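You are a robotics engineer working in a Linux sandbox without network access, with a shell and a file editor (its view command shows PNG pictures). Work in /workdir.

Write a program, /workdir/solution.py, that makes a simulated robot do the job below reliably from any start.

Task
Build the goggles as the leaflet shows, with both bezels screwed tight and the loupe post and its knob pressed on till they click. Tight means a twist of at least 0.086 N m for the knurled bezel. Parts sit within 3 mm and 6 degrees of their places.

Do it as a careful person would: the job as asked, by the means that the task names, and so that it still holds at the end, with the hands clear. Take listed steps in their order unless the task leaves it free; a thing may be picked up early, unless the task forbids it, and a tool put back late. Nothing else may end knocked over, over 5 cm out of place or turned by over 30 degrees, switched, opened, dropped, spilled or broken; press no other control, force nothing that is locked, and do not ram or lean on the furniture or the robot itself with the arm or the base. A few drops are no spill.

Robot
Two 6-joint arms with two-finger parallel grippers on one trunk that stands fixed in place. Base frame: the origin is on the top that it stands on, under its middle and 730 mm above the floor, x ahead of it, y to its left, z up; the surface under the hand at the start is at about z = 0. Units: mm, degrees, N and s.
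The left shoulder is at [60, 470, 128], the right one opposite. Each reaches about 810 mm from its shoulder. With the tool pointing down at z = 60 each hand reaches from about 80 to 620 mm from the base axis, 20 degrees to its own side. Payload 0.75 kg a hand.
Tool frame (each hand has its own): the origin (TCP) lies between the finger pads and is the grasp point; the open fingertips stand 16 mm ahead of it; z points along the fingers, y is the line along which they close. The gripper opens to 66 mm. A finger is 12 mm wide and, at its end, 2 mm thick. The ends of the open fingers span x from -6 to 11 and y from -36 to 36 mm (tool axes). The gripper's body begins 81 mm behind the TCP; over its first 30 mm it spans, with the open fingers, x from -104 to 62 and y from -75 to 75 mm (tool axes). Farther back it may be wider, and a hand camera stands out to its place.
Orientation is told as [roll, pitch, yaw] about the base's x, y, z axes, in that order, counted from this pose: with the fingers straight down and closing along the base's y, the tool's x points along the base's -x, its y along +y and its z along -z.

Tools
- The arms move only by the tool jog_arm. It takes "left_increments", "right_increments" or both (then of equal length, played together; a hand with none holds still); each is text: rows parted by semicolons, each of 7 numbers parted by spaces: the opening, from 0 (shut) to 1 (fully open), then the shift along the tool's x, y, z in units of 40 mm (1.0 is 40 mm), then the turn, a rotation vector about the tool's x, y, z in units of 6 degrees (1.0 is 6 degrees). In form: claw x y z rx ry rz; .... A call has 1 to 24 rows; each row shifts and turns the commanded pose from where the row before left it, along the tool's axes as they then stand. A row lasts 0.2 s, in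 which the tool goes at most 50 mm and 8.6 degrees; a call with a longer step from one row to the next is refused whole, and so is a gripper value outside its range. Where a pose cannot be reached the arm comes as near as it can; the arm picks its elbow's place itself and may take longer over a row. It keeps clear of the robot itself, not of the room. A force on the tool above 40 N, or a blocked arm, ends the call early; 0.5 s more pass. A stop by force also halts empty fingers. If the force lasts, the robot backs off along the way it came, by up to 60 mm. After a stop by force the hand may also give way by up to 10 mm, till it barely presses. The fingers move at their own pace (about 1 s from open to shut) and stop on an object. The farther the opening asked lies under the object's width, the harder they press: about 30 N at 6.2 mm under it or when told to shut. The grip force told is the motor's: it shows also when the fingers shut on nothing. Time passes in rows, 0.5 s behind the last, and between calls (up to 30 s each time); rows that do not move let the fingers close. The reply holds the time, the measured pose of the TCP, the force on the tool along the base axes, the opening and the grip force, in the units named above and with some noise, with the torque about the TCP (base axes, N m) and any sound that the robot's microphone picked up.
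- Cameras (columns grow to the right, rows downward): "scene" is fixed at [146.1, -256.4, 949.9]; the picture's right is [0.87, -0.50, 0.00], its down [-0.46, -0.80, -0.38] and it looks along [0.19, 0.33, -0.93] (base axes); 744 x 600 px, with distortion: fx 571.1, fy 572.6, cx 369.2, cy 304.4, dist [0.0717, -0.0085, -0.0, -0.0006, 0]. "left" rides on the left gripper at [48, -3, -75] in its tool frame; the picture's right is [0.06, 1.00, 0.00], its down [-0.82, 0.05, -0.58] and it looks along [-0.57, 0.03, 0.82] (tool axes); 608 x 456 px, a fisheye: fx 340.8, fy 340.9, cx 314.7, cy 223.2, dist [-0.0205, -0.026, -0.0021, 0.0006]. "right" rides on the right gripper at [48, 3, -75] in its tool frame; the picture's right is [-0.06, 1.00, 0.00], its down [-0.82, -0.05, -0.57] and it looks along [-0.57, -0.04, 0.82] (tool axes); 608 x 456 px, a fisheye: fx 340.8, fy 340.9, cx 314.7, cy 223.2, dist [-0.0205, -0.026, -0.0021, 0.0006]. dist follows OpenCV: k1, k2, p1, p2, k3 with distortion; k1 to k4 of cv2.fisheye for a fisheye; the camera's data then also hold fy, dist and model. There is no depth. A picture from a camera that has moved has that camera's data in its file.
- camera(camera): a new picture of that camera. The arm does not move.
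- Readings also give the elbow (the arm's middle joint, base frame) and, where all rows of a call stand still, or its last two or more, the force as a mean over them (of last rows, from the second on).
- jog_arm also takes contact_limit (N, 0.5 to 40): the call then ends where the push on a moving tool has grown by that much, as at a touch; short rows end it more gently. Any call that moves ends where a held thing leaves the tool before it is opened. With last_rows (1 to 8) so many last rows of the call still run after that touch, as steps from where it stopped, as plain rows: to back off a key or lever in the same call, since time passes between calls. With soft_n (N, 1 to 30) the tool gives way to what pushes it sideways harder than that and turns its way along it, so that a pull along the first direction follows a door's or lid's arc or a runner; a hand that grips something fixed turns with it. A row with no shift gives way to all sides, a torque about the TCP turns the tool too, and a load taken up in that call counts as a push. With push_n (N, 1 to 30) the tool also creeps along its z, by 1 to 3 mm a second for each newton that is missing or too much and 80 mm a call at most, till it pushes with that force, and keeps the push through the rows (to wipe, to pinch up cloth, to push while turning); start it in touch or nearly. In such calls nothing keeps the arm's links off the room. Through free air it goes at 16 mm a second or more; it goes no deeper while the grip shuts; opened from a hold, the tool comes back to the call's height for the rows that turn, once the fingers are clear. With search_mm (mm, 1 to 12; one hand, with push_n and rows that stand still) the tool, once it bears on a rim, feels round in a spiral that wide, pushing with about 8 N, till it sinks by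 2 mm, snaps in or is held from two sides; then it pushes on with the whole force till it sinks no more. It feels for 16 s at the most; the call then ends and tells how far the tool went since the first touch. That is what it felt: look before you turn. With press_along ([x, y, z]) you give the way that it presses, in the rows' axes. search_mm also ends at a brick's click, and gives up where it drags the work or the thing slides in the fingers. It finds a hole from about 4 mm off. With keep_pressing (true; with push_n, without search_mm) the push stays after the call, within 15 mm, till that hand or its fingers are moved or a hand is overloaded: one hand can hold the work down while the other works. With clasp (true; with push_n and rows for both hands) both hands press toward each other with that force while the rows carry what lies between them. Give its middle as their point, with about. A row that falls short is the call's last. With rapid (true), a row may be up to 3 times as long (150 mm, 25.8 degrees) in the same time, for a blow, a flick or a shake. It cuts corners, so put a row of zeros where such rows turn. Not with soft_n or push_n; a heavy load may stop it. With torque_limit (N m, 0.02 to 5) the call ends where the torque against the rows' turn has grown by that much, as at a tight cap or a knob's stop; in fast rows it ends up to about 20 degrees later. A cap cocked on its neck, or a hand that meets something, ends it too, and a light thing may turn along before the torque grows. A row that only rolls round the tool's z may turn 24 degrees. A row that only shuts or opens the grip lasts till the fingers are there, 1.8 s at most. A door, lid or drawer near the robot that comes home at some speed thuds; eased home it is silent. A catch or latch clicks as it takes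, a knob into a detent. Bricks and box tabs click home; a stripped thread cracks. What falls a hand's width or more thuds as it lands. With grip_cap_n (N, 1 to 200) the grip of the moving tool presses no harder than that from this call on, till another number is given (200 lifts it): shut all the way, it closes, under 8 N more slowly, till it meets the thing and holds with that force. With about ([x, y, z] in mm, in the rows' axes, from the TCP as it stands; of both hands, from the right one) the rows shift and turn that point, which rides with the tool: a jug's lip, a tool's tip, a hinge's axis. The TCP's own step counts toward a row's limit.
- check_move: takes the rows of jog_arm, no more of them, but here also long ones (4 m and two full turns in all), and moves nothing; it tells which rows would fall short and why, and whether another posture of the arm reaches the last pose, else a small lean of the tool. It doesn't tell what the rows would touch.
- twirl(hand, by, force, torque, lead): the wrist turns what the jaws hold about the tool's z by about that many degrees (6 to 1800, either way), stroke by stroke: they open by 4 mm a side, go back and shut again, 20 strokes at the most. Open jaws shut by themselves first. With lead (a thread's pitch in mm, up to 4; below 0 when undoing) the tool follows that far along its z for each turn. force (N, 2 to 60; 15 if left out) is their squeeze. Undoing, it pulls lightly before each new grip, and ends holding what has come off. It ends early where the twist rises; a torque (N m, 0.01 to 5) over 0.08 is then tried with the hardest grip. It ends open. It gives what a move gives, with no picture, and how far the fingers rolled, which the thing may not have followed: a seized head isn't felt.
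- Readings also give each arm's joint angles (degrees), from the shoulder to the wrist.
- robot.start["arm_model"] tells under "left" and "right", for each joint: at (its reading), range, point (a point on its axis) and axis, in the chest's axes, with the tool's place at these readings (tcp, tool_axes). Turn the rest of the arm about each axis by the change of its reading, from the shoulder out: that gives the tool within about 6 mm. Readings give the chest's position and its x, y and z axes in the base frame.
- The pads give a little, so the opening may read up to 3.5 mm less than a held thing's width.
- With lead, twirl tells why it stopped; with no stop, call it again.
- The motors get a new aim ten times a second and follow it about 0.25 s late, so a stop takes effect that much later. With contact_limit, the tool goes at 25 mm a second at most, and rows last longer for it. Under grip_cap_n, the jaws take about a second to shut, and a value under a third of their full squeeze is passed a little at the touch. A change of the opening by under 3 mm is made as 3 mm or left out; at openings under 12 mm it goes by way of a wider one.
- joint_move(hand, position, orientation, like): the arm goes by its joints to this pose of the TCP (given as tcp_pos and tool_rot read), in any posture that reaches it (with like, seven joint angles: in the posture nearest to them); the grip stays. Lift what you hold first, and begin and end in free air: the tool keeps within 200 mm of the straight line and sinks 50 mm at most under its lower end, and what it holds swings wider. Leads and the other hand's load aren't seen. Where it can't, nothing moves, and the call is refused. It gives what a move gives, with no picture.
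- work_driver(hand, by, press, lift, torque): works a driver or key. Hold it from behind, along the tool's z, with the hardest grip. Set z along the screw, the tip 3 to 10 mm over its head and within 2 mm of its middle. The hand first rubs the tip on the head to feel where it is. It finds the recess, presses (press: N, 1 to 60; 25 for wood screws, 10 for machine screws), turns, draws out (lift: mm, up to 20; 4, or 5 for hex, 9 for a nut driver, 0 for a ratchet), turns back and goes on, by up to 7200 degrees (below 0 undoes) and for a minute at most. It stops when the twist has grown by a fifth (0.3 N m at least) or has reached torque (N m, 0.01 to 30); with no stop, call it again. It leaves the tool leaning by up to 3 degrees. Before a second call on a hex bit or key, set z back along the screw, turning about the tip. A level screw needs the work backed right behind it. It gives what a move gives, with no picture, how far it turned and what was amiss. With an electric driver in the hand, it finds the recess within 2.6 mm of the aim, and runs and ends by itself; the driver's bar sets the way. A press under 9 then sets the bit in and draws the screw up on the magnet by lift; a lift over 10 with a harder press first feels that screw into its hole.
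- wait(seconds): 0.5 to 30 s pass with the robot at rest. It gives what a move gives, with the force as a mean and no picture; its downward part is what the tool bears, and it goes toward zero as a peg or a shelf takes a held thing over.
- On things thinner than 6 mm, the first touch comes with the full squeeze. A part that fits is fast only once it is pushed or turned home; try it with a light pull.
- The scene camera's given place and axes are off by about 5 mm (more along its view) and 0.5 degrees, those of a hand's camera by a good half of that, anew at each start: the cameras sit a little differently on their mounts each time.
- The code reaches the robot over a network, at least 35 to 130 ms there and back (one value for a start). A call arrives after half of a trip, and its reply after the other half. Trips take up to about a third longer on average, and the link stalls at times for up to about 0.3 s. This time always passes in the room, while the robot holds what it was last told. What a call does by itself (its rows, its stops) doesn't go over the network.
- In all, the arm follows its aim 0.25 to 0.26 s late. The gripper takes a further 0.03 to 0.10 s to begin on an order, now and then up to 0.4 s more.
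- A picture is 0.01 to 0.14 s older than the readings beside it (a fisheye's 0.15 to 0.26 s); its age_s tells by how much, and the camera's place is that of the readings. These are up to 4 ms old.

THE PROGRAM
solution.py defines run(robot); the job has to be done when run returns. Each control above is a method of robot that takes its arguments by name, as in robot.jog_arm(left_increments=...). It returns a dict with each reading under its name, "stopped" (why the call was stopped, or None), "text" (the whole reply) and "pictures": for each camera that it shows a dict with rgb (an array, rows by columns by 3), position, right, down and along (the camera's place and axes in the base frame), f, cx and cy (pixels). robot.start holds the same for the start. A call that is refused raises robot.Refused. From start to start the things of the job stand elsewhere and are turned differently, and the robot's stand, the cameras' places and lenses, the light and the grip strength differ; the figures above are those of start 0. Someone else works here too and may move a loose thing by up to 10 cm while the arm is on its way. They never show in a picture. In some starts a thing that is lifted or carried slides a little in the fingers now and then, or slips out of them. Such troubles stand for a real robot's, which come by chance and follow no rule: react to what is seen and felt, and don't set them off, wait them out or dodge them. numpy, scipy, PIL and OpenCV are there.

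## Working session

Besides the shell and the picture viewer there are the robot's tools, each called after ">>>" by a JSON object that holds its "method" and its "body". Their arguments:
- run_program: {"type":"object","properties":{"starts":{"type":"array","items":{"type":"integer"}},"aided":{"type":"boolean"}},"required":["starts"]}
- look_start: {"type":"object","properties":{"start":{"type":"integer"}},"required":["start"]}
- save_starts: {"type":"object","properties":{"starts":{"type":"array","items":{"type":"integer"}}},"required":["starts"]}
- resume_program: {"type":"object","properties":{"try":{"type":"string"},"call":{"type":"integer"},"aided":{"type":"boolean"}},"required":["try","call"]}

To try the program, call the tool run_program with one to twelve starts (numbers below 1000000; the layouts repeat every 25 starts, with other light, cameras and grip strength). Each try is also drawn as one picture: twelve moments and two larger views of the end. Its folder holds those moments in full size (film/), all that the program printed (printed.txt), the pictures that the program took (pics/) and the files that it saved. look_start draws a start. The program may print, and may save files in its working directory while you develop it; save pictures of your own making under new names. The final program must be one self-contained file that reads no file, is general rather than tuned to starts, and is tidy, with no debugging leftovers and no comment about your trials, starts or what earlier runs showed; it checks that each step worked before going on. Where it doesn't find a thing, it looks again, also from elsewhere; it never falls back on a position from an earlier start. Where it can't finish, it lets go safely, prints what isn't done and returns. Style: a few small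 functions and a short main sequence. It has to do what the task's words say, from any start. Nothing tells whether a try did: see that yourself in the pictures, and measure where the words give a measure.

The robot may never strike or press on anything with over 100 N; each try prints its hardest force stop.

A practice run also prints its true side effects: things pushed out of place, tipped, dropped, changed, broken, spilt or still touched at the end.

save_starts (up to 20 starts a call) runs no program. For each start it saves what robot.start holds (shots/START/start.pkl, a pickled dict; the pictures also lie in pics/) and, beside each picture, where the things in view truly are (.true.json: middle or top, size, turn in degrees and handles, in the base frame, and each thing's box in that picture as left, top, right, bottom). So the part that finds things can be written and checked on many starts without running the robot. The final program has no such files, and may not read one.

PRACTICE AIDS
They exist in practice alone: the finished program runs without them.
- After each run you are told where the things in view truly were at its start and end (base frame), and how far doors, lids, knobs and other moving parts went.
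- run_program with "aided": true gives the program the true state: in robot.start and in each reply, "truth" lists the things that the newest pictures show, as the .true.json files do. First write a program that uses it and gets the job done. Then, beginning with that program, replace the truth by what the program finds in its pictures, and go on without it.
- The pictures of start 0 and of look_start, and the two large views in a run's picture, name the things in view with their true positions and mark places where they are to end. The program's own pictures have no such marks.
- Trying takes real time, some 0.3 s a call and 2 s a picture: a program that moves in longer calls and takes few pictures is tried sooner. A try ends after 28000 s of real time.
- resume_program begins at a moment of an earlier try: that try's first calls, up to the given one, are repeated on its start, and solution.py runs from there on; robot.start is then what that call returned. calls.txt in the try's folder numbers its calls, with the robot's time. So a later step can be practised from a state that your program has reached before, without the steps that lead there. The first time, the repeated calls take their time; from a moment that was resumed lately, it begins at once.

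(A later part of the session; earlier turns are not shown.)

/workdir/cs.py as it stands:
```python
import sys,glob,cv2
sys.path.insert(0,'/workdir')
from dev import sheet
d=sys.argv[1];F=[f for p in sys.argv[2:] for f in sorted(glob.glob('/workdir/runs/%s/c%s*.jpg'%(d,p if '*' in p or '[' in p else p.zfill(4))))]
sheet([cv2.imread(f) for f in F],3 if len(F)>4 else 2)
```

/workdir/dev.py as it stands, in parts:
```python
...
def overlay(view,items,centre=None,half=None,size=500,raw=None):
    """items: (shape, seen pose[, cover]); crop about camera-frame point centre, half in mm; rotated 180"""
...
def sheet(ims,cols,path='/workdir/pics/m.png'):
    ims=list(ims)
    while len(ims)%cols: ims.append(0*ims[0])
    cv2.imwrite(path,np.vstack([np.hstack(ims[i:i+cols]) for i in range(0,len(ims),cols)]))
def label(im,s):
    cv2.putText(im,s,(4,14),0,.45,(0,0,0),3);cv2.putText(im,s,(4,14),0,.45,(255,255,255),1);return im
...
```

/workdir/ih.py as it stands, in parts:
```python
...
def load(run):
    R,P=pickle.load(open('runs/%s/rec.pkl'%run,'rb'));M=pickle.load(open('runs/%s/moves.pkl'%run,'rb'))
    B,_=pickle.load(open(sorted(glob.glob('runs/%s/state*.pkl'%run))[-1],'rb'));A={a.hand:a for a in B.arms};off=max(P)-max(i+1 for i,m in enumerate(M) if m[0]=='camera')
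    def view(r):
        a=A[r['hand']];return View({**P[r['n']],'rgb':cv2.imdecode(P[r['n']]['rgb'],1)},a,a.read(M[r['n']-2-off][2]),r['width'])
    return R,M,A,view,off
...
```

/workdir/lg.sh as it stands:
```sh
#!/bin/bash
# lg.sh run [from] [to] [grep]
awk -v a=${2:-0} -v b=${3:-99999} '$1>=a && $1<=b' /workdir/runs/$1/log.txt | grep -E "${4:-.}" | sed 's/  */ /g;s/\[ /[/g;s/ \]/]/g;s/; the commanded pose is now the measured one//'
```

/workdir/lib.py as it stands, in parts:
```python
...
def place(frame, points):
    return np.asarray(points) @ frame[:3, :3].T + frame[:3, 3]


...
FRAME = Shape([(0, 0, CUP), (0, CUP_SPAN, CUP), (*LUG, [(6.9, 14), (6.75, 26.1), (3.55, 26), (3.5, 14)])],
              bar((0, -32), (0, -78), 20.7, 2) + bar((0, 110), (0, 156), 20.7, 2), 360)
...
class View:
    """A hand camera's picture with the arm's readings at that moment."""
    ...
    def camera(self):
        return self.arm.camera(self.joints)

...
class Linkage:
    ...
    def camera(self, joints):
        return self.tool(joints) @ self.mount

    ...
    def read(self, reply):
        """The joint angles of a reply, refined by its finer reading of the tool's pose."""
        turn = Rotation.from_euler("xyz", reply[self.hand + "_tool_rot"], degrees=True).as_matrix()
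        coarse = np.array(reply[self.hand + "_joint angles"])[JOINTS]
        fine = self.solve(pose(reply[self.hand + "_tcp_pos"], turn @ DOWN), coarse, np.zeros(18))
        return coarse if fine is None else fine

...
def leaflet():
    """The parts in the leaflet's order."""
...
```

```bash
cd /workdir; ./lg.sh 036_start17 167 480 | cut -c1-150 | grep -v "^2[5-9]"; python cs.py 036_start17 81 '018[0-9]' 190 '02[01][0-9]'
```

```text
167 see frame 0.74 moved [0.2 -0.02 0.07 -0.01 0.01 -0.] own [-0.09 -0.01 0.18 0.09 0.28]
167 see frame 0.71 moved [1.48 0. -0.01 -0.05 -0.12 0.52] own [0.3 -0.1 0.46 -0.3 -0.75]
167 INSPECT cog fret 0.77 [0.32 -1. 0.54 -1.14] [-0.31 -0.08 -1. -0.2 0.5]
167 DONE cog fret
167 == 3 cross fret t=951
167 plan cross fret lean 0>0 ('left', 'hold 0', ['yaw -48 tilt -0 side 0', 'yaw -48 tilt 0 side 0']) 1s
174 see cross fret 0.83 moved [0.49 -0.17 0.03 -0.05 0. -0.41] own [-0.11 0.11 0.42 -0.04 -0.22]
176 settle 1 [-0.56 0.21 0.72] ang [-0.09 0.32 0.04] F 1.8
178 see cross fret 0.79 moved [0.08 -0.19 0.13 0. 0. -0.01] own [-0.31 0.1 0.85 0.14 0.11]
181 settle 3 [0.03 0.32 0.42] ang [0.05 -0.89 0.15] F 1.3
185 inhand 0.72 w 46.5 [0.19 0.05 0.02 0. -0.01 0.23] at [2.79 0.02 16.]
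190 inhand 0.77 w 46.5 [0.04 -0.03 0. -0.01 0.02 -0.02] at [2.74 0.03 16.]
190 see frame 0.69 moved [-0.54 0.95 -0.03 0.04 0.11 -0.51] own [-0.05 -0.02 0.07 0.06 0.3]
203 settle 12 [-0.2 0.44 0.12] ang [-0.24 0.68 0.11] F -0.7
211 see frame 0.74 moved [-0.06 0.04 0.06 -0.01 -0.02 0.05] own [-0.04 -0.02 0.23 0.01 0.16]
211 see frame 0.74 moved [-0.19 -0.32 -0.04 0.02 0.01 0.13] own [-0.13 -0.45 -0.24 -0. 0.08]
211 INSPECT cross fret 0.75 [1.54 1.7 3.11 0.06] [-0.81 1.31 1.7 3.01 0.81]
211 PINCH (np.float64(0.0), np.float64(0.0), 37.5) 207.37 60 46.4
218 see frame 0.68 moved [-0.21 -0.53 -0.03 -0.01 -0.08 -0.07] own [0.08 0.03 -0.04 0.12 -0.28]
236 settle 17 [-0.31 0.09 -0.56] ang [-0.05 0. 0.09] F -0.6
245 see frame 0.69 moved [-0.21 0.13 0.05 0.01 0.07 0.16] own [-0.01 -0. 0.12 0.12 0.11]
245 see frame 0.65 moved [0.19 -0.21 -0. 0.01 0.01 -0.06] own [0.16 -0.25 0.05 0.06 0.06]
245 INSPECT cross fret 0.67 [0.44 -0.82 0.64 -7.17] [-0.02 0.44 -0.82 -0.7 0.07]
245 TWIST -7.17
308 lower True 9 [0. 0.04 -2.58] ang [-0.29 -0.25 0.05] F 1.1
309 push 3 went [0.49 -0.75 -3.7] F 5.2
318 see frame 0.66 moved [-0.03 -0.9 -0.05 -0.15 -0.08 -0.3] own [0.14 -0.1 -0.31 -0.11 -0.31]
318 see frame 0.74 moved [0.06 0.2 -0.12 -0.02 -0.02 0.02] own [0.22 0.09 -0.44 -0.11 -0.1]
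318 INSPECT left bezel 0.7 [0.4 4.46 0.91 0.] [-0.26 0.3 4.46 0.65 0.63]
329 settle 3 [1.12 1.46 5.22] ang [4.33 -3.27 -1.71] F 0.7
330 push 7 went [3.72 1.69 -7.86] F 9.3
332 see frame 0.72 moved [-0.23 0.2 -0.01 0.06 0.11 -0.14] own [-0.04 0.07 -0.82 0.24 0.27]
334 settle 1 [0.53 0.62 0.22] ang [0.03 0.04 -0.05] F 1.7
335 settle 0 [0.23 -0.93 1.97] ang [0.12 0.05 0.07] F 1.7
336 roll 200 went -199.37 Mz -0.01 0.0 w 57.7 F 4.1
337 stroke False
338 settle 1 [-1. -0.01 -0.84] ang [-0.28 -0.17 0.97] F 1.1
339 roll 200 went -199.14 Mz -0.02 0.0 w 57.7 F -0.4
340 stroke False
344 settle 4 [-0.6 -0.26 0.26] ang [-0.38 -0.28 1.57] F -0.4
345 roll 200 went -199.43 Mz 0.01 -0.01 w 57.7 F 1.4
346 stroke False
346 settle 0 [0.04 -0.5 1.46] ang [-0.58 -0.19 2.37] F -0.4
347 ! left stopped in row 15 (left hand): the torque grew by the amount asked None []
347 roll 200 went -137.34 Mz 0.0 -0.24 w 57.7 F -0.7
351 roll 3 went -1.92 Mz -0.08 0.04 w 56.0 F -0.3
352 stroke False
358 settle 6 [-0.55 -0.62 0.88] ang [-0.56 -0.7 3.36] F 0.6
359 ! left stopped in row 4 (left hand): the held thing left the tool None []
359 roll 200 went -28.44 Mz 0.02 -0.04 w 46.5 F 2.0
363 roll 3 went -1.12 Mz -0.01 0.29 w 39.9 F -0.4
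364 stroke True
374 see frame 0.7 moved [8.34 0.37 0.1 -0.01 -0.14 -5.33] own [0.28 0.03 -0.52 0.18 -0.9]
374 see frame 0.64 moved [-0.24 0.18 -0. 0.01 -0.08 -0.11] own [0.03 0.3 0.05 0.21 -0.75]
374 INSPECT left bezel 0.69 [0.38 1.03 0.38 0.] [-0.03 0.38 1.03 0.07 0.37]
374 DONE left bezel
374 == 5 right bezel t=1560
374 plan right bezel lean 11>0 ('right', 'hold 0', ['yaw 157 tilt -10 side -3', 'yaw 66 tilt 0 side -0']) 0s
381 see right bezel 0.76 moved [-0.32 -0.16 1.92 1.28 1.18 0.] own [0.02 -0. -0. -0.01 -0.05]
383 settle 1 [-0.48 0.56 1.41] ang [-0.12 0.2 -0.06] F 2.3
385 see right bezel 0.72 moved [0.01 -0.05 -0.2 -0. -0.01 -0.04] own [0.05 -0.01 -0.2 -0.02 -0.02]
388 settle 2 [0.69 -0.2 0.38] ang [0.49 -0.13 0.25] F 2.3
392 inhand 0.63 w 57.4 [-0.4 -0.86 0.03 0.02 0.02 0.] at [-0.3 0.13 15.2]
397 inhand 0.56 w 57.4 [0.09 0.06 -0. -0.04 -0.05 -0.] at [-0.24 0.04 15.2]
397 see frame 0.56 moved [-0.84 -0.53 -0.12 0.04 0.15 -0.04] own [0.2 0.29 -1.04 0.45 -0.32]
421 lower True 23 [-0.34 0.12 -2.5] ang [-0.02 -0.56 0.02] F 0.3
422 push 3 went [0.32 0.56 -3.74] F 3.3
432 see frame 0.59 moved [-0.23 0.25 0.07 -0.03 -0.04 -0.23] own [0.27 0.25 -0.79 0.29 -0.58]
432 see frame 0.6 moved [-0.09 0.11 -0.11 -0.02 -0.05 0.05] own [0.26 0.1 -0.37 -0.04 -0.36]
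432 INSPECT right bezel 0.64 [0.41 3.58 0.75 0.] [0.11 0.4 3.58 0.41 -0.62]
441 settle 1 [-0.14 -0.27 3.73] ang [-1.39 0.91 0.87] F 1.5
442 push 7 went [3.63 -4.42 -5.86] F 8.2
444 see frame 0.64 moved [0.2 -0.4 0.2 0.03 0.14 -0.11] own [-0.05 0.06 -0.3 0.19 0.09]
445 settle 0 [0.49 0.41 -1.85] ang [-0.17 0.06 0.] F 1.4
446 settle 0 [0.06 0.39 2.46] ang [-0.06 -0.02 0.08] F 2.1
447 roll 200 went 199.29 Mz 0.01 0.05 w 57.7 F -0.6
448 stroke False
452 settle 4 [0.49 -0.53 -1.1] ang [-0.49 -0.04 0.79] F -1.0
453 roll 200 went 199.45 Mz -0.01 0.06 w 57.7 F -1.2
454 stroke False
457 settle 3 [-0.24 0.42 -0.38] ang [-0.38 -0.22 1.08] F -0.6
458 roll 200 went 199.75 Mz -0.01 0.03 w 57.7 F -0.1
459 stroke False
459 settle 0 [0.01 -0.45 0.74] ang [-0.7 -0.24 1.47] F -0.9
460 ! right stopped in row 15 (right hand): the torque grew by the amount asked None []
460 roll 200 went 152.84 Mz -0.01 -0.08 w 58.1 F 2.7
464 roll 3 went 0.95 Mz 0.05 0.32 w 57.4 F -0.9
465 stroke True
476 see frame 0.57 moved [-3.67 0.22 0.02 -0.05 -0.12 -1.15] own [0.2 0.03 -0.24 -0.02 -0.89]
476 see frame 0.59 moved [-0.17 -0.07 -0.16 0.02 -0.02 -0.12] own [0.12 0.22 -0.95 0.33 -0.17]
476 INSPECT right bezel 0.65 [0.37 1.03 0.73 0.] [0.24 0.27 1.03 0.01 -0.73]
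476 DONE right bezel
476 == 6 loupe post t=1922
476 plan loupe post lean 0>0 ('right', 'hold 7', ['yaw 48 tilt 7 side -0', 'yaw 64 tilt 7 side -0']) 1s
```

View /workdir/pics/m.png

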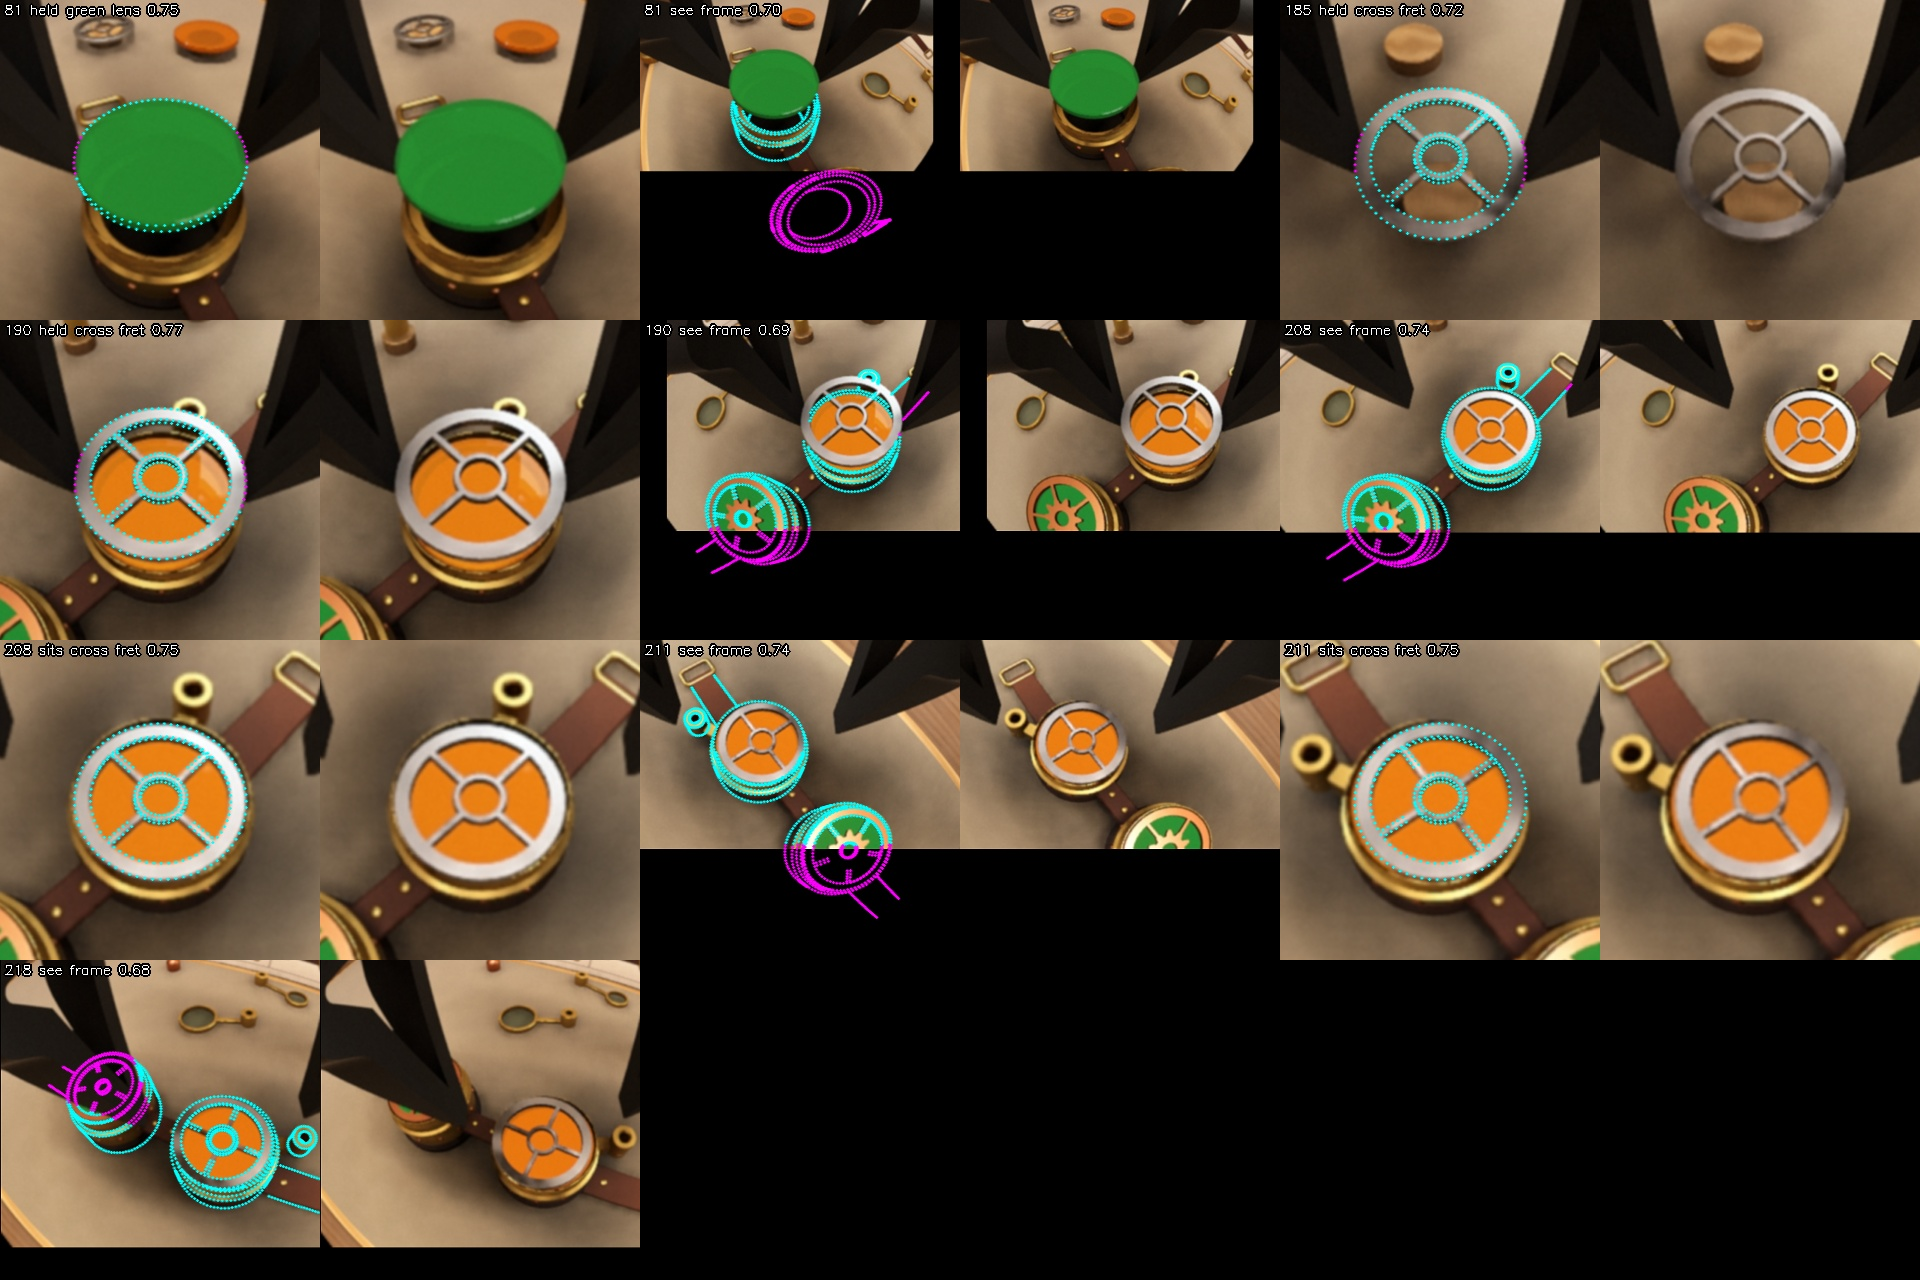

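```bash
cd /workdir; for d in runs/03[3456]_start*; do [ -f $d/log.txt ] && grep -E "roll|stroke|  ! " $d/log.txt | sed 's/  */ /g' | awk -v d=${d#runs/} '/roll 200/{t+=($5<0?-$5:$5); last=$0; m=$8; w0=$10} /roll 3 /{printf "%s total %d stopMz %s w %s | check went %s Mz %s>%s w %s", d,t,m,w0,$5,$7,$8,$10; c=1} /stroke/{if(c){print " ",$3; c=0}; if($3=="True")t=0}'; done; for d in runs/03[3456]_start*; do grep -A14 "stroke True" $d/log.txt | grep "see frame" | awk 'NR%2==1' | sed 's/\[ */[/;s/  */ /g' | awk '{printf "%s %s %s | ", $6,$7,$11}'; done
```

```text
033_start6 total 740 stopMz -0.33 w 57.9 | check went -0.49 Mz 0.01>0.31 w 57.6  True
033_start6 total 740 stopMz -0.16 w 58.9 | check went 0.11 Mz 0.0>0.43 w 57.9  True
033_start8 total 741 stopMz -0.16 w 58.3 | check went -0.11 Mz 0.02>0.39 w 57.5  True
033_start8 total 738 stopMz -0.2 w 58.9 | check went 1.31 Mz 0.02>0.26 w 58.1  True
034_start12 total 735 stopMz -0.16 w 57.7 | check went -1.34 Mz 0.01>0.22 w 57.4  True
034_start12 total 742 stopMz -0.15 w 58.4 | check went 0.47 Mz 0.03>0.39 w 57.7  True
034_start14 total 745 stopMz -0.17 w 57.8 | check went -0.04 Mz -0.01>0.34 w 57.2  True
034_start14 total 760 stopMz -0.19 w 57.4 | check went 2.44 Mz 0.03>0.06 w 56.5  False
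034_start14 total 761 stopMz -0.13 w 58.5 | check went 0.83 Mz 0.04>0.29 w 57.7  True
034_start2 total 749 stopMz -0.08 w 58.1 | check went -1.13 Mz 0.05>0.34 w 57.4  True
034_start2 total 738 stopMz -0.1 w 58.6 | check went 1.45 Mz 0.03>0.3 w 57.4  True
034_start9 total 738 stopMz -0.06 w 57.8 | check went -0.53 Mz 0.03>0.41 w 57.1  True
034_start9 total 746 stopMz -0.09 w 58.5 | check went 1.28 Mz 0.01>0.26 w 57.6  True
035_start16 total 743 stopMz -0.13 w 57.7 | check went -0.48 Mz -0.02>0.37 w 57.4  True
035_start16 total 741 stopMz -0.17 w 58.2 | check went 0.27 Mz 0.02>0.37 w 57.7  True
035_start17 total 737 stopMz -0.2 w 57.7 | check went -2.33 Mz 0.02>-0.03 w 56.3  False
035_start17 total 742 stopMz -0.11 w 56.0 | check went -1.26 Mz -0.07>0.22 w 53.9  True
035_start17 total 740 stopMz -0.21 w 58.8 | check went 0.62 Mz -0.01>0.29 w 58.1  True
035_start19 total 746 stopMz -0.29 w 57.9 | check went -0.92 Mz 0.0>0.29 w 57.4  True
035_start19 total 735 stopMz -0.14 w 58.7 | check went 1.03 Mz 0.0>0.3 w 58.1  True
035_start22 total 744 stopMz -0.23 w 58.2 | check went -0.79 Mz 0.02>0.35 w 58.0  True
035_start22 total 738 stopMz -0.25 w 58.0 | check went 1.23 Mz 0.02>0.26 w 57.5  True
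035_start24 total 737 stopMz -0.14 w 57.7 | check went -0.32 Mz 0.04>0.39 w 57.0  True
035_start24 total 737 stopMz -0.23 w 58.8 | check went 1.04 Mz 0.01>0.3 w 58.1  True
035_start25 total 738 stopMz -0.12 w 57.6 | check went -0.29 Mz 0.0>0.33 w 57.2  True
035_start25 total 736 stopMz -0.17 w 58.0 | check went 0.61 Mz -0.01>0.34 w 57.2  True
035_start26 total 746 stopMz -0.17 w 58.1 | check went -0.76 Mz 0.03>0.33 w 57.6  True
035_start26 total 738 stopMz -0.14 w 58.0 | check went 0.4 Mz 0.0>0.41 w 57.4  True
035_start28 total 741 stopMz -0.08 w 58.0 | check went -1.1 Mz -0.04>0.33 w 57.3  True
035_start28 total 735 stopMz -0.22 w 58.8 | check went 0.68 Mz 0.02>0.35 w 58.2  True
035_start29 total 741 stopMz -0.25 w 57.7 | check went -0.49 Mz 0.01>0.35 w 57.4  True
035_start29 total 730 stopMz -0.07 w 57.7 | check went 1.6 Mz -0.03>0.15 w 57.0  True
035_start32 total 747 stopMz -0.18 w 57.7 | check went -0.19 Mz 0.02>0.38 w 57.3  True
035_start32 total 741 stopMz -0.16 w 57.8 | check went 0.88 Mz -0.01>0.31 w 57.3  True
035_start35 total 749 stopMz -0.12 w 58.4 | check went -1.15 Mz 0.02>0.3 w 57.6  True
035_start35 total 733 stopMz -0.15 w 58.8 | check went 0.84 Mz 0.01>0.31 w 58.0  True
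036_start17 total 735 stopMz -0.24 w 57.7 | check went -1.92 Mz -0.08>0.04 w 56.0  False
036_start17 total 763 stopMz -0.04 w 46.5 | check went -1.12 Mz -0.01>0.29 w 39.9  True
036_start17 total 751 stopMz -0.08 w 58.1 | check went 0.95 Mz 0.05>0.32 w 57.4  True
036_start22 total 742 stopMz -0.28 w 58.2 | check went -1.11 Mz 0.0>0.31 w 58.0  True
036_start22 total 737 stopMz -0.12 w 58.0 | check went 0.68 Mz 0.02>0.38 w 57.5  True
036_start36 total 755 stopMz -0.17 w 58.3 | check went -0.37 Mz 0.0>0.29 w 57.7  True
036_start36 total 742 stopMz -0.05 w 58.0 | check went 2.09 Mz -0.03>0.07 w 56.8  False
036_start36 total 745 stopMz -0.27 w 57.7 | check went 1.29 Mz -0.01>0.23 w 57.4  True
036_start37 total 734 stopMz -0.1 w 58.1 | check went -1.47 Mz -0.02>0.21 w 57.8  True
036_start37 total 743 stopMz -0.24 w 58.8 | check went 0.59 Mz 0.01>0.41 w 58.1  True
036_start38 total 738 stopMz -0.08 w 58.0 | check went -0.41 Mz 0.01>0.38 w 57.2  True
036_start38 total 740 stopMz -0.1 w 58.2 | check went 0.94 Mz -0.02>0.34 w 57.6  True
[2.42 0.62 -1.12] | [-1.15 -0.16 0.05] | [0.01 -0.02 -0.02] | [1.07 -0.21 -1.19] | [-0.1 -0.24 0.15] | [-0.09 -0.16 -0.02] | [0.48 0.06 0.06] | [0.9 -0.2 0.21] | [0.05 -0.34 0. | [1.71 0.11 -1.12] | [-0.82 -0.01 -0.05] | [0.33 -0.06 0.08] | [1. -0.13 -0.82] | [-0.51 0.09 0.16] | [-0.01 -0.26 -0.04] | [1.22 -0.08 -0.76] | [0.17 0.03 0.06] | [-0.02 -0.31 -0.05] | [1. 0.4 -0.18] | [-1.24 0.12 0.14] | [0.05 -0.07 0.02] | [2.56 0.91 -1.57] | [-0.49 -0.8 0.06] | [-0.06 0.01 -0.03] | [0.98 0.16 -0.41] | [-0.73 0.77 0.08] | [-0.1 -0.4 -0.02] | [1.57 -0.1 -0.48] | [-0.23 -0.06 0.26] | [-0.06 -0.32 -0. | [1.12 0.73 -0.66] | [-0.16 0.03 0.04] | [0. -0.31 -0.02] | [0.28 1.35 -0.18] | [-0.53 -0.33 0.18] | [-0.02 0. -0.03] | [0.57 -0.31 -0.44] | [-0.47 0.67 0.21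] | [-0.13 -0.12 -0.04] | [0.68 -0.24 -0.28] | [-0.76 1.05 -0.04] | [0.1 -0.3 0.01] | [1.18 0.23 -0.49] | [-0.39 0.15 0.05] | [-0.01 -0.44 -0.06] | [3.25 -0.24 -1.98] | [-2.55 0.08 -0.99] | [0.01 0.18 0.16] | [1.02 -0.29 -0.6 | [-0.39 0.17 0.06] | [0.08 -0.11 -0.07] | [8.34 0.37 -5.33] | [-0.84 -0.53 -0.04] | [-0.17 -0.07 -0.12] | [2.05 -0.28 -1.23] | [1.58 0.76 0.79] | [-0.03 -0.1 -0.05] | [1.04 -0.41 -0.57] | [-0.24 0.43 0.18] | [-0.04 0.06 0.07] | [-0.36 0.52 0.3 | [-0.48 -0.13 -0.05] | [-0.02 -0.01 0. | [2.32 0.27 -1.07] | [-0.35 -0.42 0.01] | [0.01 -0.15 -0.03] | 
```

```bash
cd /workdir; for s in 1 2 3 4 5 6 7; do ./lg.sh 036_start100$s 0 9999 "##|plan.*hold|settle|inhand|TROUBLE" | sed "s/ang.*F/F/;s/yaw //g;s/at \[.*//" | awk '/##/{printf "\n%s ",$3" "$4" "$5; next} {$1=""; printf "|%s",$0}' | sed 's/plan [a-z ]* lean//;s/settle/s/g;s/inhand/H/g' | grep -v " frame |" | cut -c1-330; done | grep -v '^$' | head -60
```

```text
loupe post side |  0>90 ('right', 'hold 44', ['84 tilt 44 side -0', '144 tilt -46 side -0']) 7s| s 1 [-0.42 -0.59 -1.19] F 1.5| s 1 [-0.34 -0.59 -0.1] F 1.0| H 0.66 w 4.9 [-0.13 -0.14 0.13 -0.05 0.09 0.]| H 0.62 w 4.9 [0.05 0.37 0.03 -0.06 0.01 -0.]| s 1 [0.24 -0.35 0.56] F 1.0
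right bezel side |  0>90 ('right', 'hold 36', ['95 tilt 36 side -0', '168 tilt -54 side 0']) 3s| s 1 [0.44 0.42 2.05] F 2.4| s 2 [-0.21 0.09 0.83] F 1.6| H 0.49 w 58.0 [-0.66 0.06 0.03 -0. -0.04 0.]| H 0.56 w 58.0 [-0.03 0.04 0.04 0.03 0.01 0.]| s 3 [0.22 -0.63 -0.08] F 0.6
green lens drop |  0>104 ('left', 'hold 52', ['-36 tilt 52 side 0', '0 tilt -52 side -0']) 2s| s 0 [-0.18 0.24 -1.37] F 2.4| s 8 [0.07 0.54 -0.4] F 0.4| H 0.64 w 45.8 [-2.28 1.04 1.91 0.56 0.53 0.]
large loupe side |  0>90 ('right', 'hold 44', ['98 tilt 44 side 0', '-96 tilt -45 side -12']) 1s| s 4 [0.14 -0.78 -2.13] F 0.3| s 0 [0.18 -0.46 0.34] F 2.3| H 0.54 w 12.8 [0.22 1.09 -0.04 -0.03 -0.1 5.05]| H 0.64 w 12.8 [-0.02 -0.02 -0.02 -0.01 -0.06 1.36]| s 8 [0.16 0.08 -0.8] F 0.7
knob frame  |  0>0 ('left', 'hold 14', ['-73 tilt 14 side -0', '-48 tilt 14 side 0']) 1s| s 5 [0.64 -0.62 0.77] F 0.5| s 7 [-0.41 0.04 -1.36] F 1.4| H 0.65 w 14.8 [-0.03 -0.41 -0.02 -0.02 0.01 -0.]
cross fret side |  0>90 ('left', 'hold 44', ['6 tilt 44 side 0', '24 tilt -46 side -0']) 3s| s 2 [-0.15 0.05 0.25] F 0.4| s 4 [-0.49 -0.45 0.65] F 0.1| H 0.54 w 46.4 [-0.34 -0.7 0.06 -0.09 -0.04 -0.33]| H 0.56 w 46.4 [0.14 0.18 0.06 -0.15 0.08 0.38]| s 3 [0.18 -0.39 0.36] F 1.1
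left bezel drop |  0>104 ('right', 'hold 52', ['120 tilt 52 side 0', '96 tilt -52 side -0']) 3s| s 0 [-0.95 -0.24 -0.1] F 2.2| s 22 [1.19 -0.28 0.78] F 9.7| H 0.62 w 57.4 [-1.89 -0.23 0.1 -0.01 -0.07 0.]
loupe post side |  0>90 ('left', 'hold 52', ['-24 tilt 52 side 0', '72 tilt -38 side 0']) 8s| s 0 [-0.24 -0.19 -1.45] F 1.2| s 7 [0.52 0.77 -0.69] F 0.7| H 0.6 w 4.4 [-0.18 0.55 0.73 1.84 5.88 0.04]| H 0.46 w 4.4 [-0.46 0.2 0.06 0.07 -0.04 0.]| s 2 [0.46 -0.02 1.72] F 7.1
orange lens side |  0>90 ('left', 'hold 44', ['11 tilt 44 side 0', '-72 tilt -46 side -0']) 2s| s 1 [0.67 -0.73 1.64] F 0.8| s 4 [-0.37 0.11 -0.33] F 2.2| H 0.77 w 45.8 [0.03 0.46 0.01 0.14 -0.04 -0.]| H 0.56 w 45.8 [0.18 0.1 -0.01 -0.01 0.11 -0.]| s 3 [0.2 -0.16 0.5] F 1.5
cross fret drop |  0>104 ('left', 'hold 52', ['-120 tilt 52 side 0', '168 tilt -52 side -0']) 2s| s 3 [-0.03 0.75 -0.75] F 1.8| s 3 [-0.09 -0.75 0.74] F 1.4| H 0.55 w 46.6 [0.27 -0.26 0.03 -0.01 0.12 0.23]
knob frame  |  0>0 ('right', 'hold 26', ['60 tilt 26 side 0', '60 tilt 26 side 0']) 0s| s 0 [0.13 -0.55 1.15] F 2.2| s 2 [0.6 0.47 1.1] F 2.0| H 0.64 w 14.9 [0.36 1.09 -1.17 -6.39 3.56 -0.]
cog fret drop |  0>104 ('right', 'hold 52', ['84 tilt 52 side -0', '-96 tilt -52 side -0']) 2s| s 1 [0.31 0.67 1.27] F 2.7| s 15 [0.76 0.2 -0.36] F -0.1| H 0.54 w 46.0 [3.27 0.21 0.08 -0.08 -0.04 0.61]
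right bezel side |  0>90 ('right', 'hold 44', ['-168 tilt -44 side 0', '108 tilt 46 side 0']) 3s| s 1 [-0.19 0.48 1.95] F 1.7| s 3 [0.18 0.33 1.78] F 14.2| H 0.77 w 57.8 [1.36 -2.05 0.14 0.06 -0.12 0.]| H 0.6 w 57.5 [0.53 0.14 -2.81 0.27 2.37 -0.01]| s 2 [0.19 -0.03 -0.63] F 0.2
green lens side |  0>90 ('right', 'hold 44', ['83 tilt 44 side 0', '72 tilt -46 side -0']) 3s| s 1 [0.27 0.06 0.38] F 1.5| s 5 [-0.51 -0.07 0.15] F 1.3| H 0.79 w 45.8 [0.36 0.79 0.46 0.44 0.56 -0.]| H 0.65 w 45.8 [0.14 0.03 -0.01 -0.07 -0.04 0.]| s 8 [-0.4 -0.81 -0.34] F 1.7
knob frame  |  0>0 ('right', 'hold 14', ['-12 tilt 14 side 0', '60 tilt 14 side 0']) 1s| s 1 [0.14 0.72 2.23] F 2.6| s 2 [0.5 -0.18 1.33] F 2.1| H 0.59 w 14.8 [0.1 -0.69 0. 0.01 0. -0.]
large loupe side |  0>90 ('right', 'hold 36', ['106 tilt 36 side 0', '-96 tilt -54 side -0']) 1s| s 0 [0.45 -0.59 -0.91] F 1.3| s 15 [0.75 -0.31 0.38] F 1.6| H 0.64 w 12.8 [-1.04 0.67 0.01 0.01 0.27 0.42]| H 0.6 w 12.8 [-0.01 -0.02 0. 0.01 0.23 -0.79]| s 0 [-0.18 -0.72 0.82] F 1.3
left bezel drop |  0>104 ('left', 'hold 44', ['-146 tilt -44 side 0', '12 tilt 60 side 0']) 3s| TROUBLE lib.Trouble: the left bezel is not where it was
right bezel drop |  0>104 ('right', 'hold 52', ['122 tilt 52 side 0', '120 tilt -52 side -0']) 4s| s 0 [0.37 0.82 2.43] F 2.2| s 6 [0.41 -0.78 1.24] F 15.1| H 0.6 w 57.1 [0.58 -0.28 0.86 -0.13 -0.3 0.01]
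cross fret drop |  0>104 ('left', 'hold 52', ['6 tilt 52 side 0', '-120 tilt -52 side 0']) 3s| s 1 [0.52 -0.38 1.55] F 1.2| s 4 [0.58 0.57 0.26] F 1.4| H 0.58 w 46.7 [1.66 0.87 0.03 0.02 -0.02 -0.03]
orange lens drop |  0>104 ('left', 'hold 52', ['-0 tilt 52 side 0', '-144 tilt -52 side 0']) 2s| s 2 [-0.63 0.64 -0.01] F 0.9| s 8 [-0.14 -0.81 -0.16] F 0.4| H 0.79 w 46.4 [0.44 -0.41 0.06 0.04 -0.22 0.]
loupe post drop |  0>104 ('left', 'hold 52', ['-84 tilt 52 side 0', '0 tilt -52 side -0']) 10s| s 1 [0.54 -0.2 0.01] F 1.9| s 1 [-0.44 0.03 -0.46] F 1.0| H 0.6 w 4.3 [-0.49 1.26 0.18 0. -0.11 0.]
large loupe side |  0>90 ('right', 'hold 36', ['110 tilt 36 side -0', '-0 tilt -54 side -0']) 1s| s 0 [0.76 -0.42 3.9] F 1.0| s 16 [0.24 0.7 1.04] F 1.1| H 0.65 w 12.8 [-0.67 1.59 -0. 0.02 0.1 -0.35]| H 0.57 w 12.8 [0.05 0.03 -0.06 -0.03 -0.56 5.72]| s 2 [0.29 0.48 0.57] F 1.0
left bezel side |  14>90 ('left', 'hold 44', ['0 tilt -30 side 0', '-12 tilt 46 side 0']) 3s| s 2 [-0.15 0.11 0.54] F 1.9| s 3 [0.21 0.15 0.25] F 0.6| H 0.76 w 57.8 [0.07 0.3 0.03 0. 0.01 0.]| H 0.6 w 57.6 [-0.8 -0. 1.41 -0. -1.2 -0.]| s 7 [-0.65 -0.2 -0.16] F 1.2
green lens side |  0>90 ('right', 'hold 44', ['84 tilt 44 side 0', '72 tilt -46 side -0']) 3s| s 1 [-0.12 -0.71 0.73] F 1.6| s 5 [-0.46 0.39 0.08] F 0.6| H 0.77 w 45.9 [-0.57 0.36 0.06 0.12 -0.16 -0.]| H 0.79 w 45.9 [0.12 -0.04 0.03 -0.06 -0.14 -0.]| s 1 [-0.37 -0.33 0.7] F 0.8
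knob side  |  0>90 ('right', 'hold 36', ['95 tilt -36 side 0', '12 tilt 54 side -0']) 3s| s 0 [0.34 0.78 1.81] F 1.8| s 3 [0.3 0.37 2.14] F 14.3| TROUBLE lib.Trouble: the right hand meets something
right bezel side |  18>90 ('right', 'hold 52', ['-12 tilt -34 side 3', '60 tilt 38 side 0']) 3s| s 0 [0.85 -0.27 1.19] F 1.7| s 2 [-0.4 0.47 0.19] F 2.1| TROUBLE lib.Trouble: stopped in row 5 (right hand): the held thing left the tool
cross fret side |  0>90 ('left', 'hold 44', ['-36 tilt -44 side 0', '-12 tilt 46 side 0']) 3s| s 6 [-0.04 0.95 -1.44] F 0.3| s 4 [0.44 -0.55 0.76] F 1.6| H 0.75 w 46.1 [-0.13 0.04 0.03 0.02 0.03 -0.06]| H 0.56 w 46.1 [-0.02 0.12 0.01 -0.01 0.02 -0.]| s 3 [0.39 -0.67 0.35] F 2.1
small loupe drop |  0>96 ('left', 'hold 44', ['67 tilt 44 side -0', '97 tilt -51 side -12']) 0s| s 0 [-0.76 0.09 -1.38] F -1.2| s 0 [-0.57 0.45 0.51] F 1.0| H 0.61 w 12.4 [-0.61 -0.6 -0.05 -0.01 -0.18 2.16]
cog fret drop |  0>104 ('right', 'hold 52', ['12 tilt 52 side -0', '144 tilt -52 side -0']) 2s| s 0 [0.03 0.19 1.5] F 1.7| s 5 [0.21 -0.47 0.13] F 1.0| H 0.59 w 45.9 [0.49 -1.97 0.06 -0.12 -0.02 1.36]
loupe post side |  0>90 ('right', 'hold 44', ['12 tilt 44 side 0', '144 tilt -46 side -0']) 6s| s 0 [-0.76 -0.09 0.86] F 2.0| s 7 [0.21 0.56 0.52] F 0.5| H 0.61 w 4.7 [-1.32 0.6 0.94 -0.16 0.52 0.]| H 0.47 w 4.7 [0.45 0.09 0.03 -0.01 0.03 -0.]| s 4 [-0.37 0.03 1.38] F 9.6
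right bezel side |  11>90 ('right', 'hold 44', ['167 tilt 34 side -2', '120 tilt -46 side 0']) 4s| s 0 [0.53 0.21 2.46] F 3.2| s 7 [-0.68 0.05 -0.31] F 0.9| H 0.49 w 58.0 [0.24 -0.03 0.04 0.02 -0.08 0.]| H 0.51 w 58.0 [0.15 -0.06 0.01 0.01 -0.1 -0.]| s 2 [-0.54 -0.09 0.82] F 0.9
cog fret drop |  0>104 ('right', 'hold 52', ['1 tilt 52 side 0', '96 tilt -52 side 0']) 3s| s 1 [0.02 0.78 0.01] F 1.8| s 4 [-0.46 -0.24 0.69] F 0.6| H 0.56 w 46.5 [0.63 0.33 0.05 -0.04 -0.13 1.77]
knob frame  |  0>0 ('left', 'hold 14', ['-47 tilt 14 side 0', '-72 tilt 14 side 0']) 0s| s 5 [0.44 0.89 0.22] F 0.4| s 1 [0.55 0.59 1.25] F 2.4| H 0.54 w 14.8 [1.13 -0.16 -1.22 3.41 3.36 0.01]
orange lens drop |  0>104 ('left', 'hold 52', ['-72 tilt 52 side -0', '0 tilt -52 side -0']) 2s| s 1 [0.55 0.1 1.4] F 2.2| s 5 [-0.71 -0.4 -0.07] F 0.0| H 0.75 w 46.3 [-0.36 -1.58 0.1 -0.38 -0.06 -0.]
left bezel side |  13>90 ('left', 'hold 44', ['1 tilt -31 side -0', '-84 tilt 45 side 12']) 2s| s 0 [0.93 0.08 2.94] F 2.1| s 2 [0.03 0.35 0.34] F 1.7| H 0.78 w 58.0 [-0.01 0.39 -0.03 -0. -0.04 -0.]| TROUBLE lib.Trouble: stopped in row 9 (left hand): the held thing left the tool
small loupe drop |  0>104 ('left', 'hold 52', ['-78 tilt 52 side 0', '-48 tilt -52 side -0']) 1s| s 2 [0.3 -0.3 -0.31] F 1.0| s 5 [0.32 0.6 -0.49] F 1.5| H 0.71 w 12.7 [5.92 -0.32 1.13 -0.3 -8.16 -0.02]
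large loupe drop |  0>104 ('right', 'hold 52', ['98 tilt 52 side -0', '-165 tilt -51 side -12']) 1s| s 0 [0.1 -0.22 0.23] F 1.6| s 0 [0.58 -0.39 -0.06] F 2.8| H 0.64 w 12.5 [-0.71 0.66 -0.01 -0.02 -0.02 0.]
loupe post side |  0>90 ('right', 'hold 44', ['84 tilt 44 side 0', '144 tilt -46 side -0']) 5s| s 3 [0.2 0.18 -1.93] F 1.6| s 1 [-0.21 0.21 -0.38] F 2.4| H 0.66 w 4.8 [0.04 0. 0.36 -2.12 0.03 0.]| H 0.67 w 4.8 [0.08 0.29 0. -0.02 0.1 -0.]| s 1 [-0.09 -0.32 -0.61] F 2.4
cross fret side |  0>90 ('left', 'hold 44', ['30 tilt -44 side -0', '-12 tilt 46 side 0']) 3s| s 0 [0.66 0.63 1.47] F 1.6| s 5 [-0.66 0.09 -0.43] F 1.7| H 0.81 w 46.8 [-0.28 0.36 0.02 0. 0.03 0.03]| H 0.64 w 46.8 [0.06 0.04 0.06 -0.03 0.07 0.04]| s 2 [-0.28 -0.62 0.52] F 1.3
knob drop  |  0>104 ('left', 'hold 52', ['-97 tilt 52 side 0', '96 tilt -52 side 0']) 2s| s 0 [0.36 0.8 0.45] F 2.0| s 13 [0.9 1.18 2.31] F 14.9| TROUBLE lib.Trouble: the left hand meets something
small loupe side |  0>90 ('left', 'hold 36', ['85 tilt 36 side -0', '-0 tilt -54 side -0']) 1s| s 1 [-0.09 -0.05 2.46] F 0.1| s 7 [0.16 -0.02 -0.29] F -0.2| H 0.58 w 12.9 [-0.17 -0.3 -0.01 -0.02 0.19 1.25]| H 0.56 w 12.9 [0.04 -0.06 -0.01 0.02 0.12 -1.48]| s 4 [-0.16 -0.03 -1.43] F 1.0
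large loupe drop |  0>104 ('left', 'hold 52', ['13 tilt 52 side -0', '168 tilt -52 side 0']) 1s| s 1 [-0.84 0.55 -0.26] F 1.3| s 2 [-0.31 -0.74 -0.33] F 2.9| H 0.48 w 12.9 [-0.18 -0.31 0.06 -0.1 0.16 -0.34]
orange lens side |  0>90 ('left', 'hold 44', ['2 tilt 44 side 0', '-168 tilt -46 side 0']) 3s| s 1 [-0.6 0.05 -0.04] F 1.4| s 5 [-0.31 0.03 0.8] F 1.5| H 0.73 w 46.2 [0.19 0.16 0.02 0.14 -0.12 0.]| H 0.74 w 46.2 [-0.2 -0.04 0.02 -0.04 -0.08 0.]| s 2 [0.49 0.15 -1.13] F 4.5
right bezel drop |  0>104 ('right', 'hold 52', ['70 tilt 52 side 0', '-75 tilt -51 side 12']) 1s| s 0 [0.03 0.49 1.81] F 1.7| s 11 [-0.14 0.76 0.82] F 7.9| H 0.61 w 58.0 [-0.98 -0.97 0.04 0. 0.04 -0.]
green lens drop |  0>104 ('right', 'hold 52', ['83 tilt 52 side 0', '24 tilt -52 side -0']) 3s| s 1 [0.56 0.66 1.37] F 1.1| s 5 [-0.02 0.17 -0.07] F -0.6| H 0.7 w 45.9 [0.03 1.37 0.01 0.16 -0.19 0.]
loupe post side |  0>90 ('left', 'hold 52', ['-24 tilt 52 side -0', '-120 tilt -38 side 0']) 17s| s 0 [-0.16 0.55 1.59] F 2.4| s 1 [-0.32 0.64 0.65] F 1.6| H 0.55 w 4.2 [0.33 -1.18 0.74 0.73 1.23 -0.]| H 0.5 w 4.2 [0.35 -0.13 0.12 0.03 0.02 0.]| s 1 [-0. -0.78 1.] F 2.4
cog fret drop |  0>104 ('left', 'hold 52', ['-108 tilt 52 side -0', '24 tilt -52 side -0']) 2s| s 4 [0.33 -0.27 -1.92] F 0.3| s 6 [0.71 0.36 0.66] F 1.1| H 0.52 w 46.5 [0.94 -0.65 0.02 -0.09 0.05 -1.32]
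green lens side |  0>90 ('right', 'hold 44', ['12 tilt -44 side 0', '84 tilt 46 side -0']) 3s| s 0 [0.2 0.59 0.13] F 1.9| s 5 [-0.08 -0.09 0.56] F 1.7| H 0.77 w 45.6 [-0.23 -0.23 -0.02 0.01 -0.06 -0.]| H 0.82 w 45.6 [-0.06 -0.04 -0.06 0.02 -0.09 -0.]| s 2 [0.68 -0.28 -0.95] F 1.0
small loupe side |  0>90 ('left', 'hold 36', ['-3 tilt 36 side 0', '-144 tilt -52 side 12']) 1s| s 1 [0.25 -0.71 1.63] F 1.6| s 14 [-0.21 -0.85 0.47] F 4.5| H 0.69 w 12.3 [-1.35 -7.04 0.26 0.49 0.86 -4.58]| H 0.66 w 12.3 [0.11 -0.05 -0.02 0.04 -0.05 -0.09]| s 3 [-0.36 0.13 -0.08] F 2.0
left bezel drop |  0>104 ('right', 'hold 52', ['121 tilt 52 side 0', '24 tilt -52 side -0']) 3s| s 0 [0.34 0.42 -0.14] F 2.0| s 29 [1.37 -0.1 1.34] F 9.1| H 0.57 w 57.7 [-7.87 -1.2 0.68 -0.26 -0.15 0.01]
cross fret drop |  0>104 ('left', 'hold 52', ['-132 tilt 52 side 0', '-144 tilt -52 side 0']) 2s| s 1 [0.34 0.44 0.61] F 2.3| s 4 [-0.53 -0.3 0.71] F 1.9| H 0.55 w 46.5 [-0.28 -0.14 0.02 -0.06 0.12 -0.82]
orange lens drop |  0>104 ('left', 'hold 52', ['-83 tilt 52 side -0', '-168 tilt -52 side -0']) 2s| s 4 [0.1 0.13 -0.78] F 1.2| s 5 [-0.2 -0.81 0.57] F 1.6| H 0.68 w 45.9 [-0.87 -0.47 0.04 -0.28 0.12 0.]
large loupe drop |  0>104 ('right', 'hold 52', ['55 tilt 52 side -0', '-0 tilt -52 side 0']) 1s| s 5 [-0.41 -0.39 -1.08] F 0.3| s 2 [-0.06 0.12 0.26] F 3.8| H 0.48 w 12.9 [-0.03 1.26 0.09 0.07 0.26 0.14]
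knob drop  |  0>104 ('right', 'hold 52', ['61 tilt 52 side -0', '96 tilt -52 side 0']) 1s| s 1 [-0.03 0.22 1.14] F 2.8| s 26 [0.13 0.55 2.32] F 15.0| TROUBLE lib.Trouble: the right hand meets something
```

```bash
cd /workdir; export OMP_NUM_THREADS=1 OPENBLAS_NUM_THREADS=1; cat > ds.py <<'P'
from dev import *
def dataset(s):
    run='036_start%d'%s
    R,P=pickle.load(open('runs/%s/rec.pkl'%run,'rb'));M=pickle.load(open('runs/%s/moves.pkl'%run,'rb'));S,T=pickle.load(open('runs/%s/sets.pkl'%run,'rb'))
    B,_=pickle.load(open(sorted(glob.glob('runs/%s/state*.pkl'%run))[-1],'rb'));A={a.hand:a for a in B.arms}
    for p,q in zip(B.parts,leaflet()): p.shape,p.tints,p.grip=q.shape,q.tints,q.grip
    B.frame.shape=FRAME
    def views(ns):
        out=[]
        for n in ns:
            if n in P:
                a=A[M[n-1][1]['camera']];r=M[n-2][2];out.append(View({**P[n],'rgb':cv2.imdecode(P[n]['rgb'],1)},a,a.read(r),r[a.hand+'_gripper_width']))
        return out
    names={'copper cog fret':'cog fret','silver cross fret':'cross fret','knurled bezel':'left bezel','copper knob':'knob'};parts={p.name:p for p in B.parts}
    items=[(parts[names.get(t['name'],t['name'])],t,S[t['name'],*np.array(t['centre'])]) for t in T if (t['name'],*np.array(t['centre'])) in S and names.get(t['name'],t['name']) in parts]
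    return B,views,S,items
if __name__=='__main__':
    ims=[]
    for s in map(int,sys.argv[1:]):
        B,views,S,items=dataset(s)
        for p,t,ns in items:
            v=views(ns)[1];ims.append(label(overlay(v,[],place(inv(v.camera()),np.array(t['centre'],float)),55,200),'%d %s %d'%(s-1000,p.name[:10],t['tilt'])))
    sheet(ims,10)
P
python ds.py 1001 1002 1003 1004 1005 1006 1007
```

```text
(no output)
```

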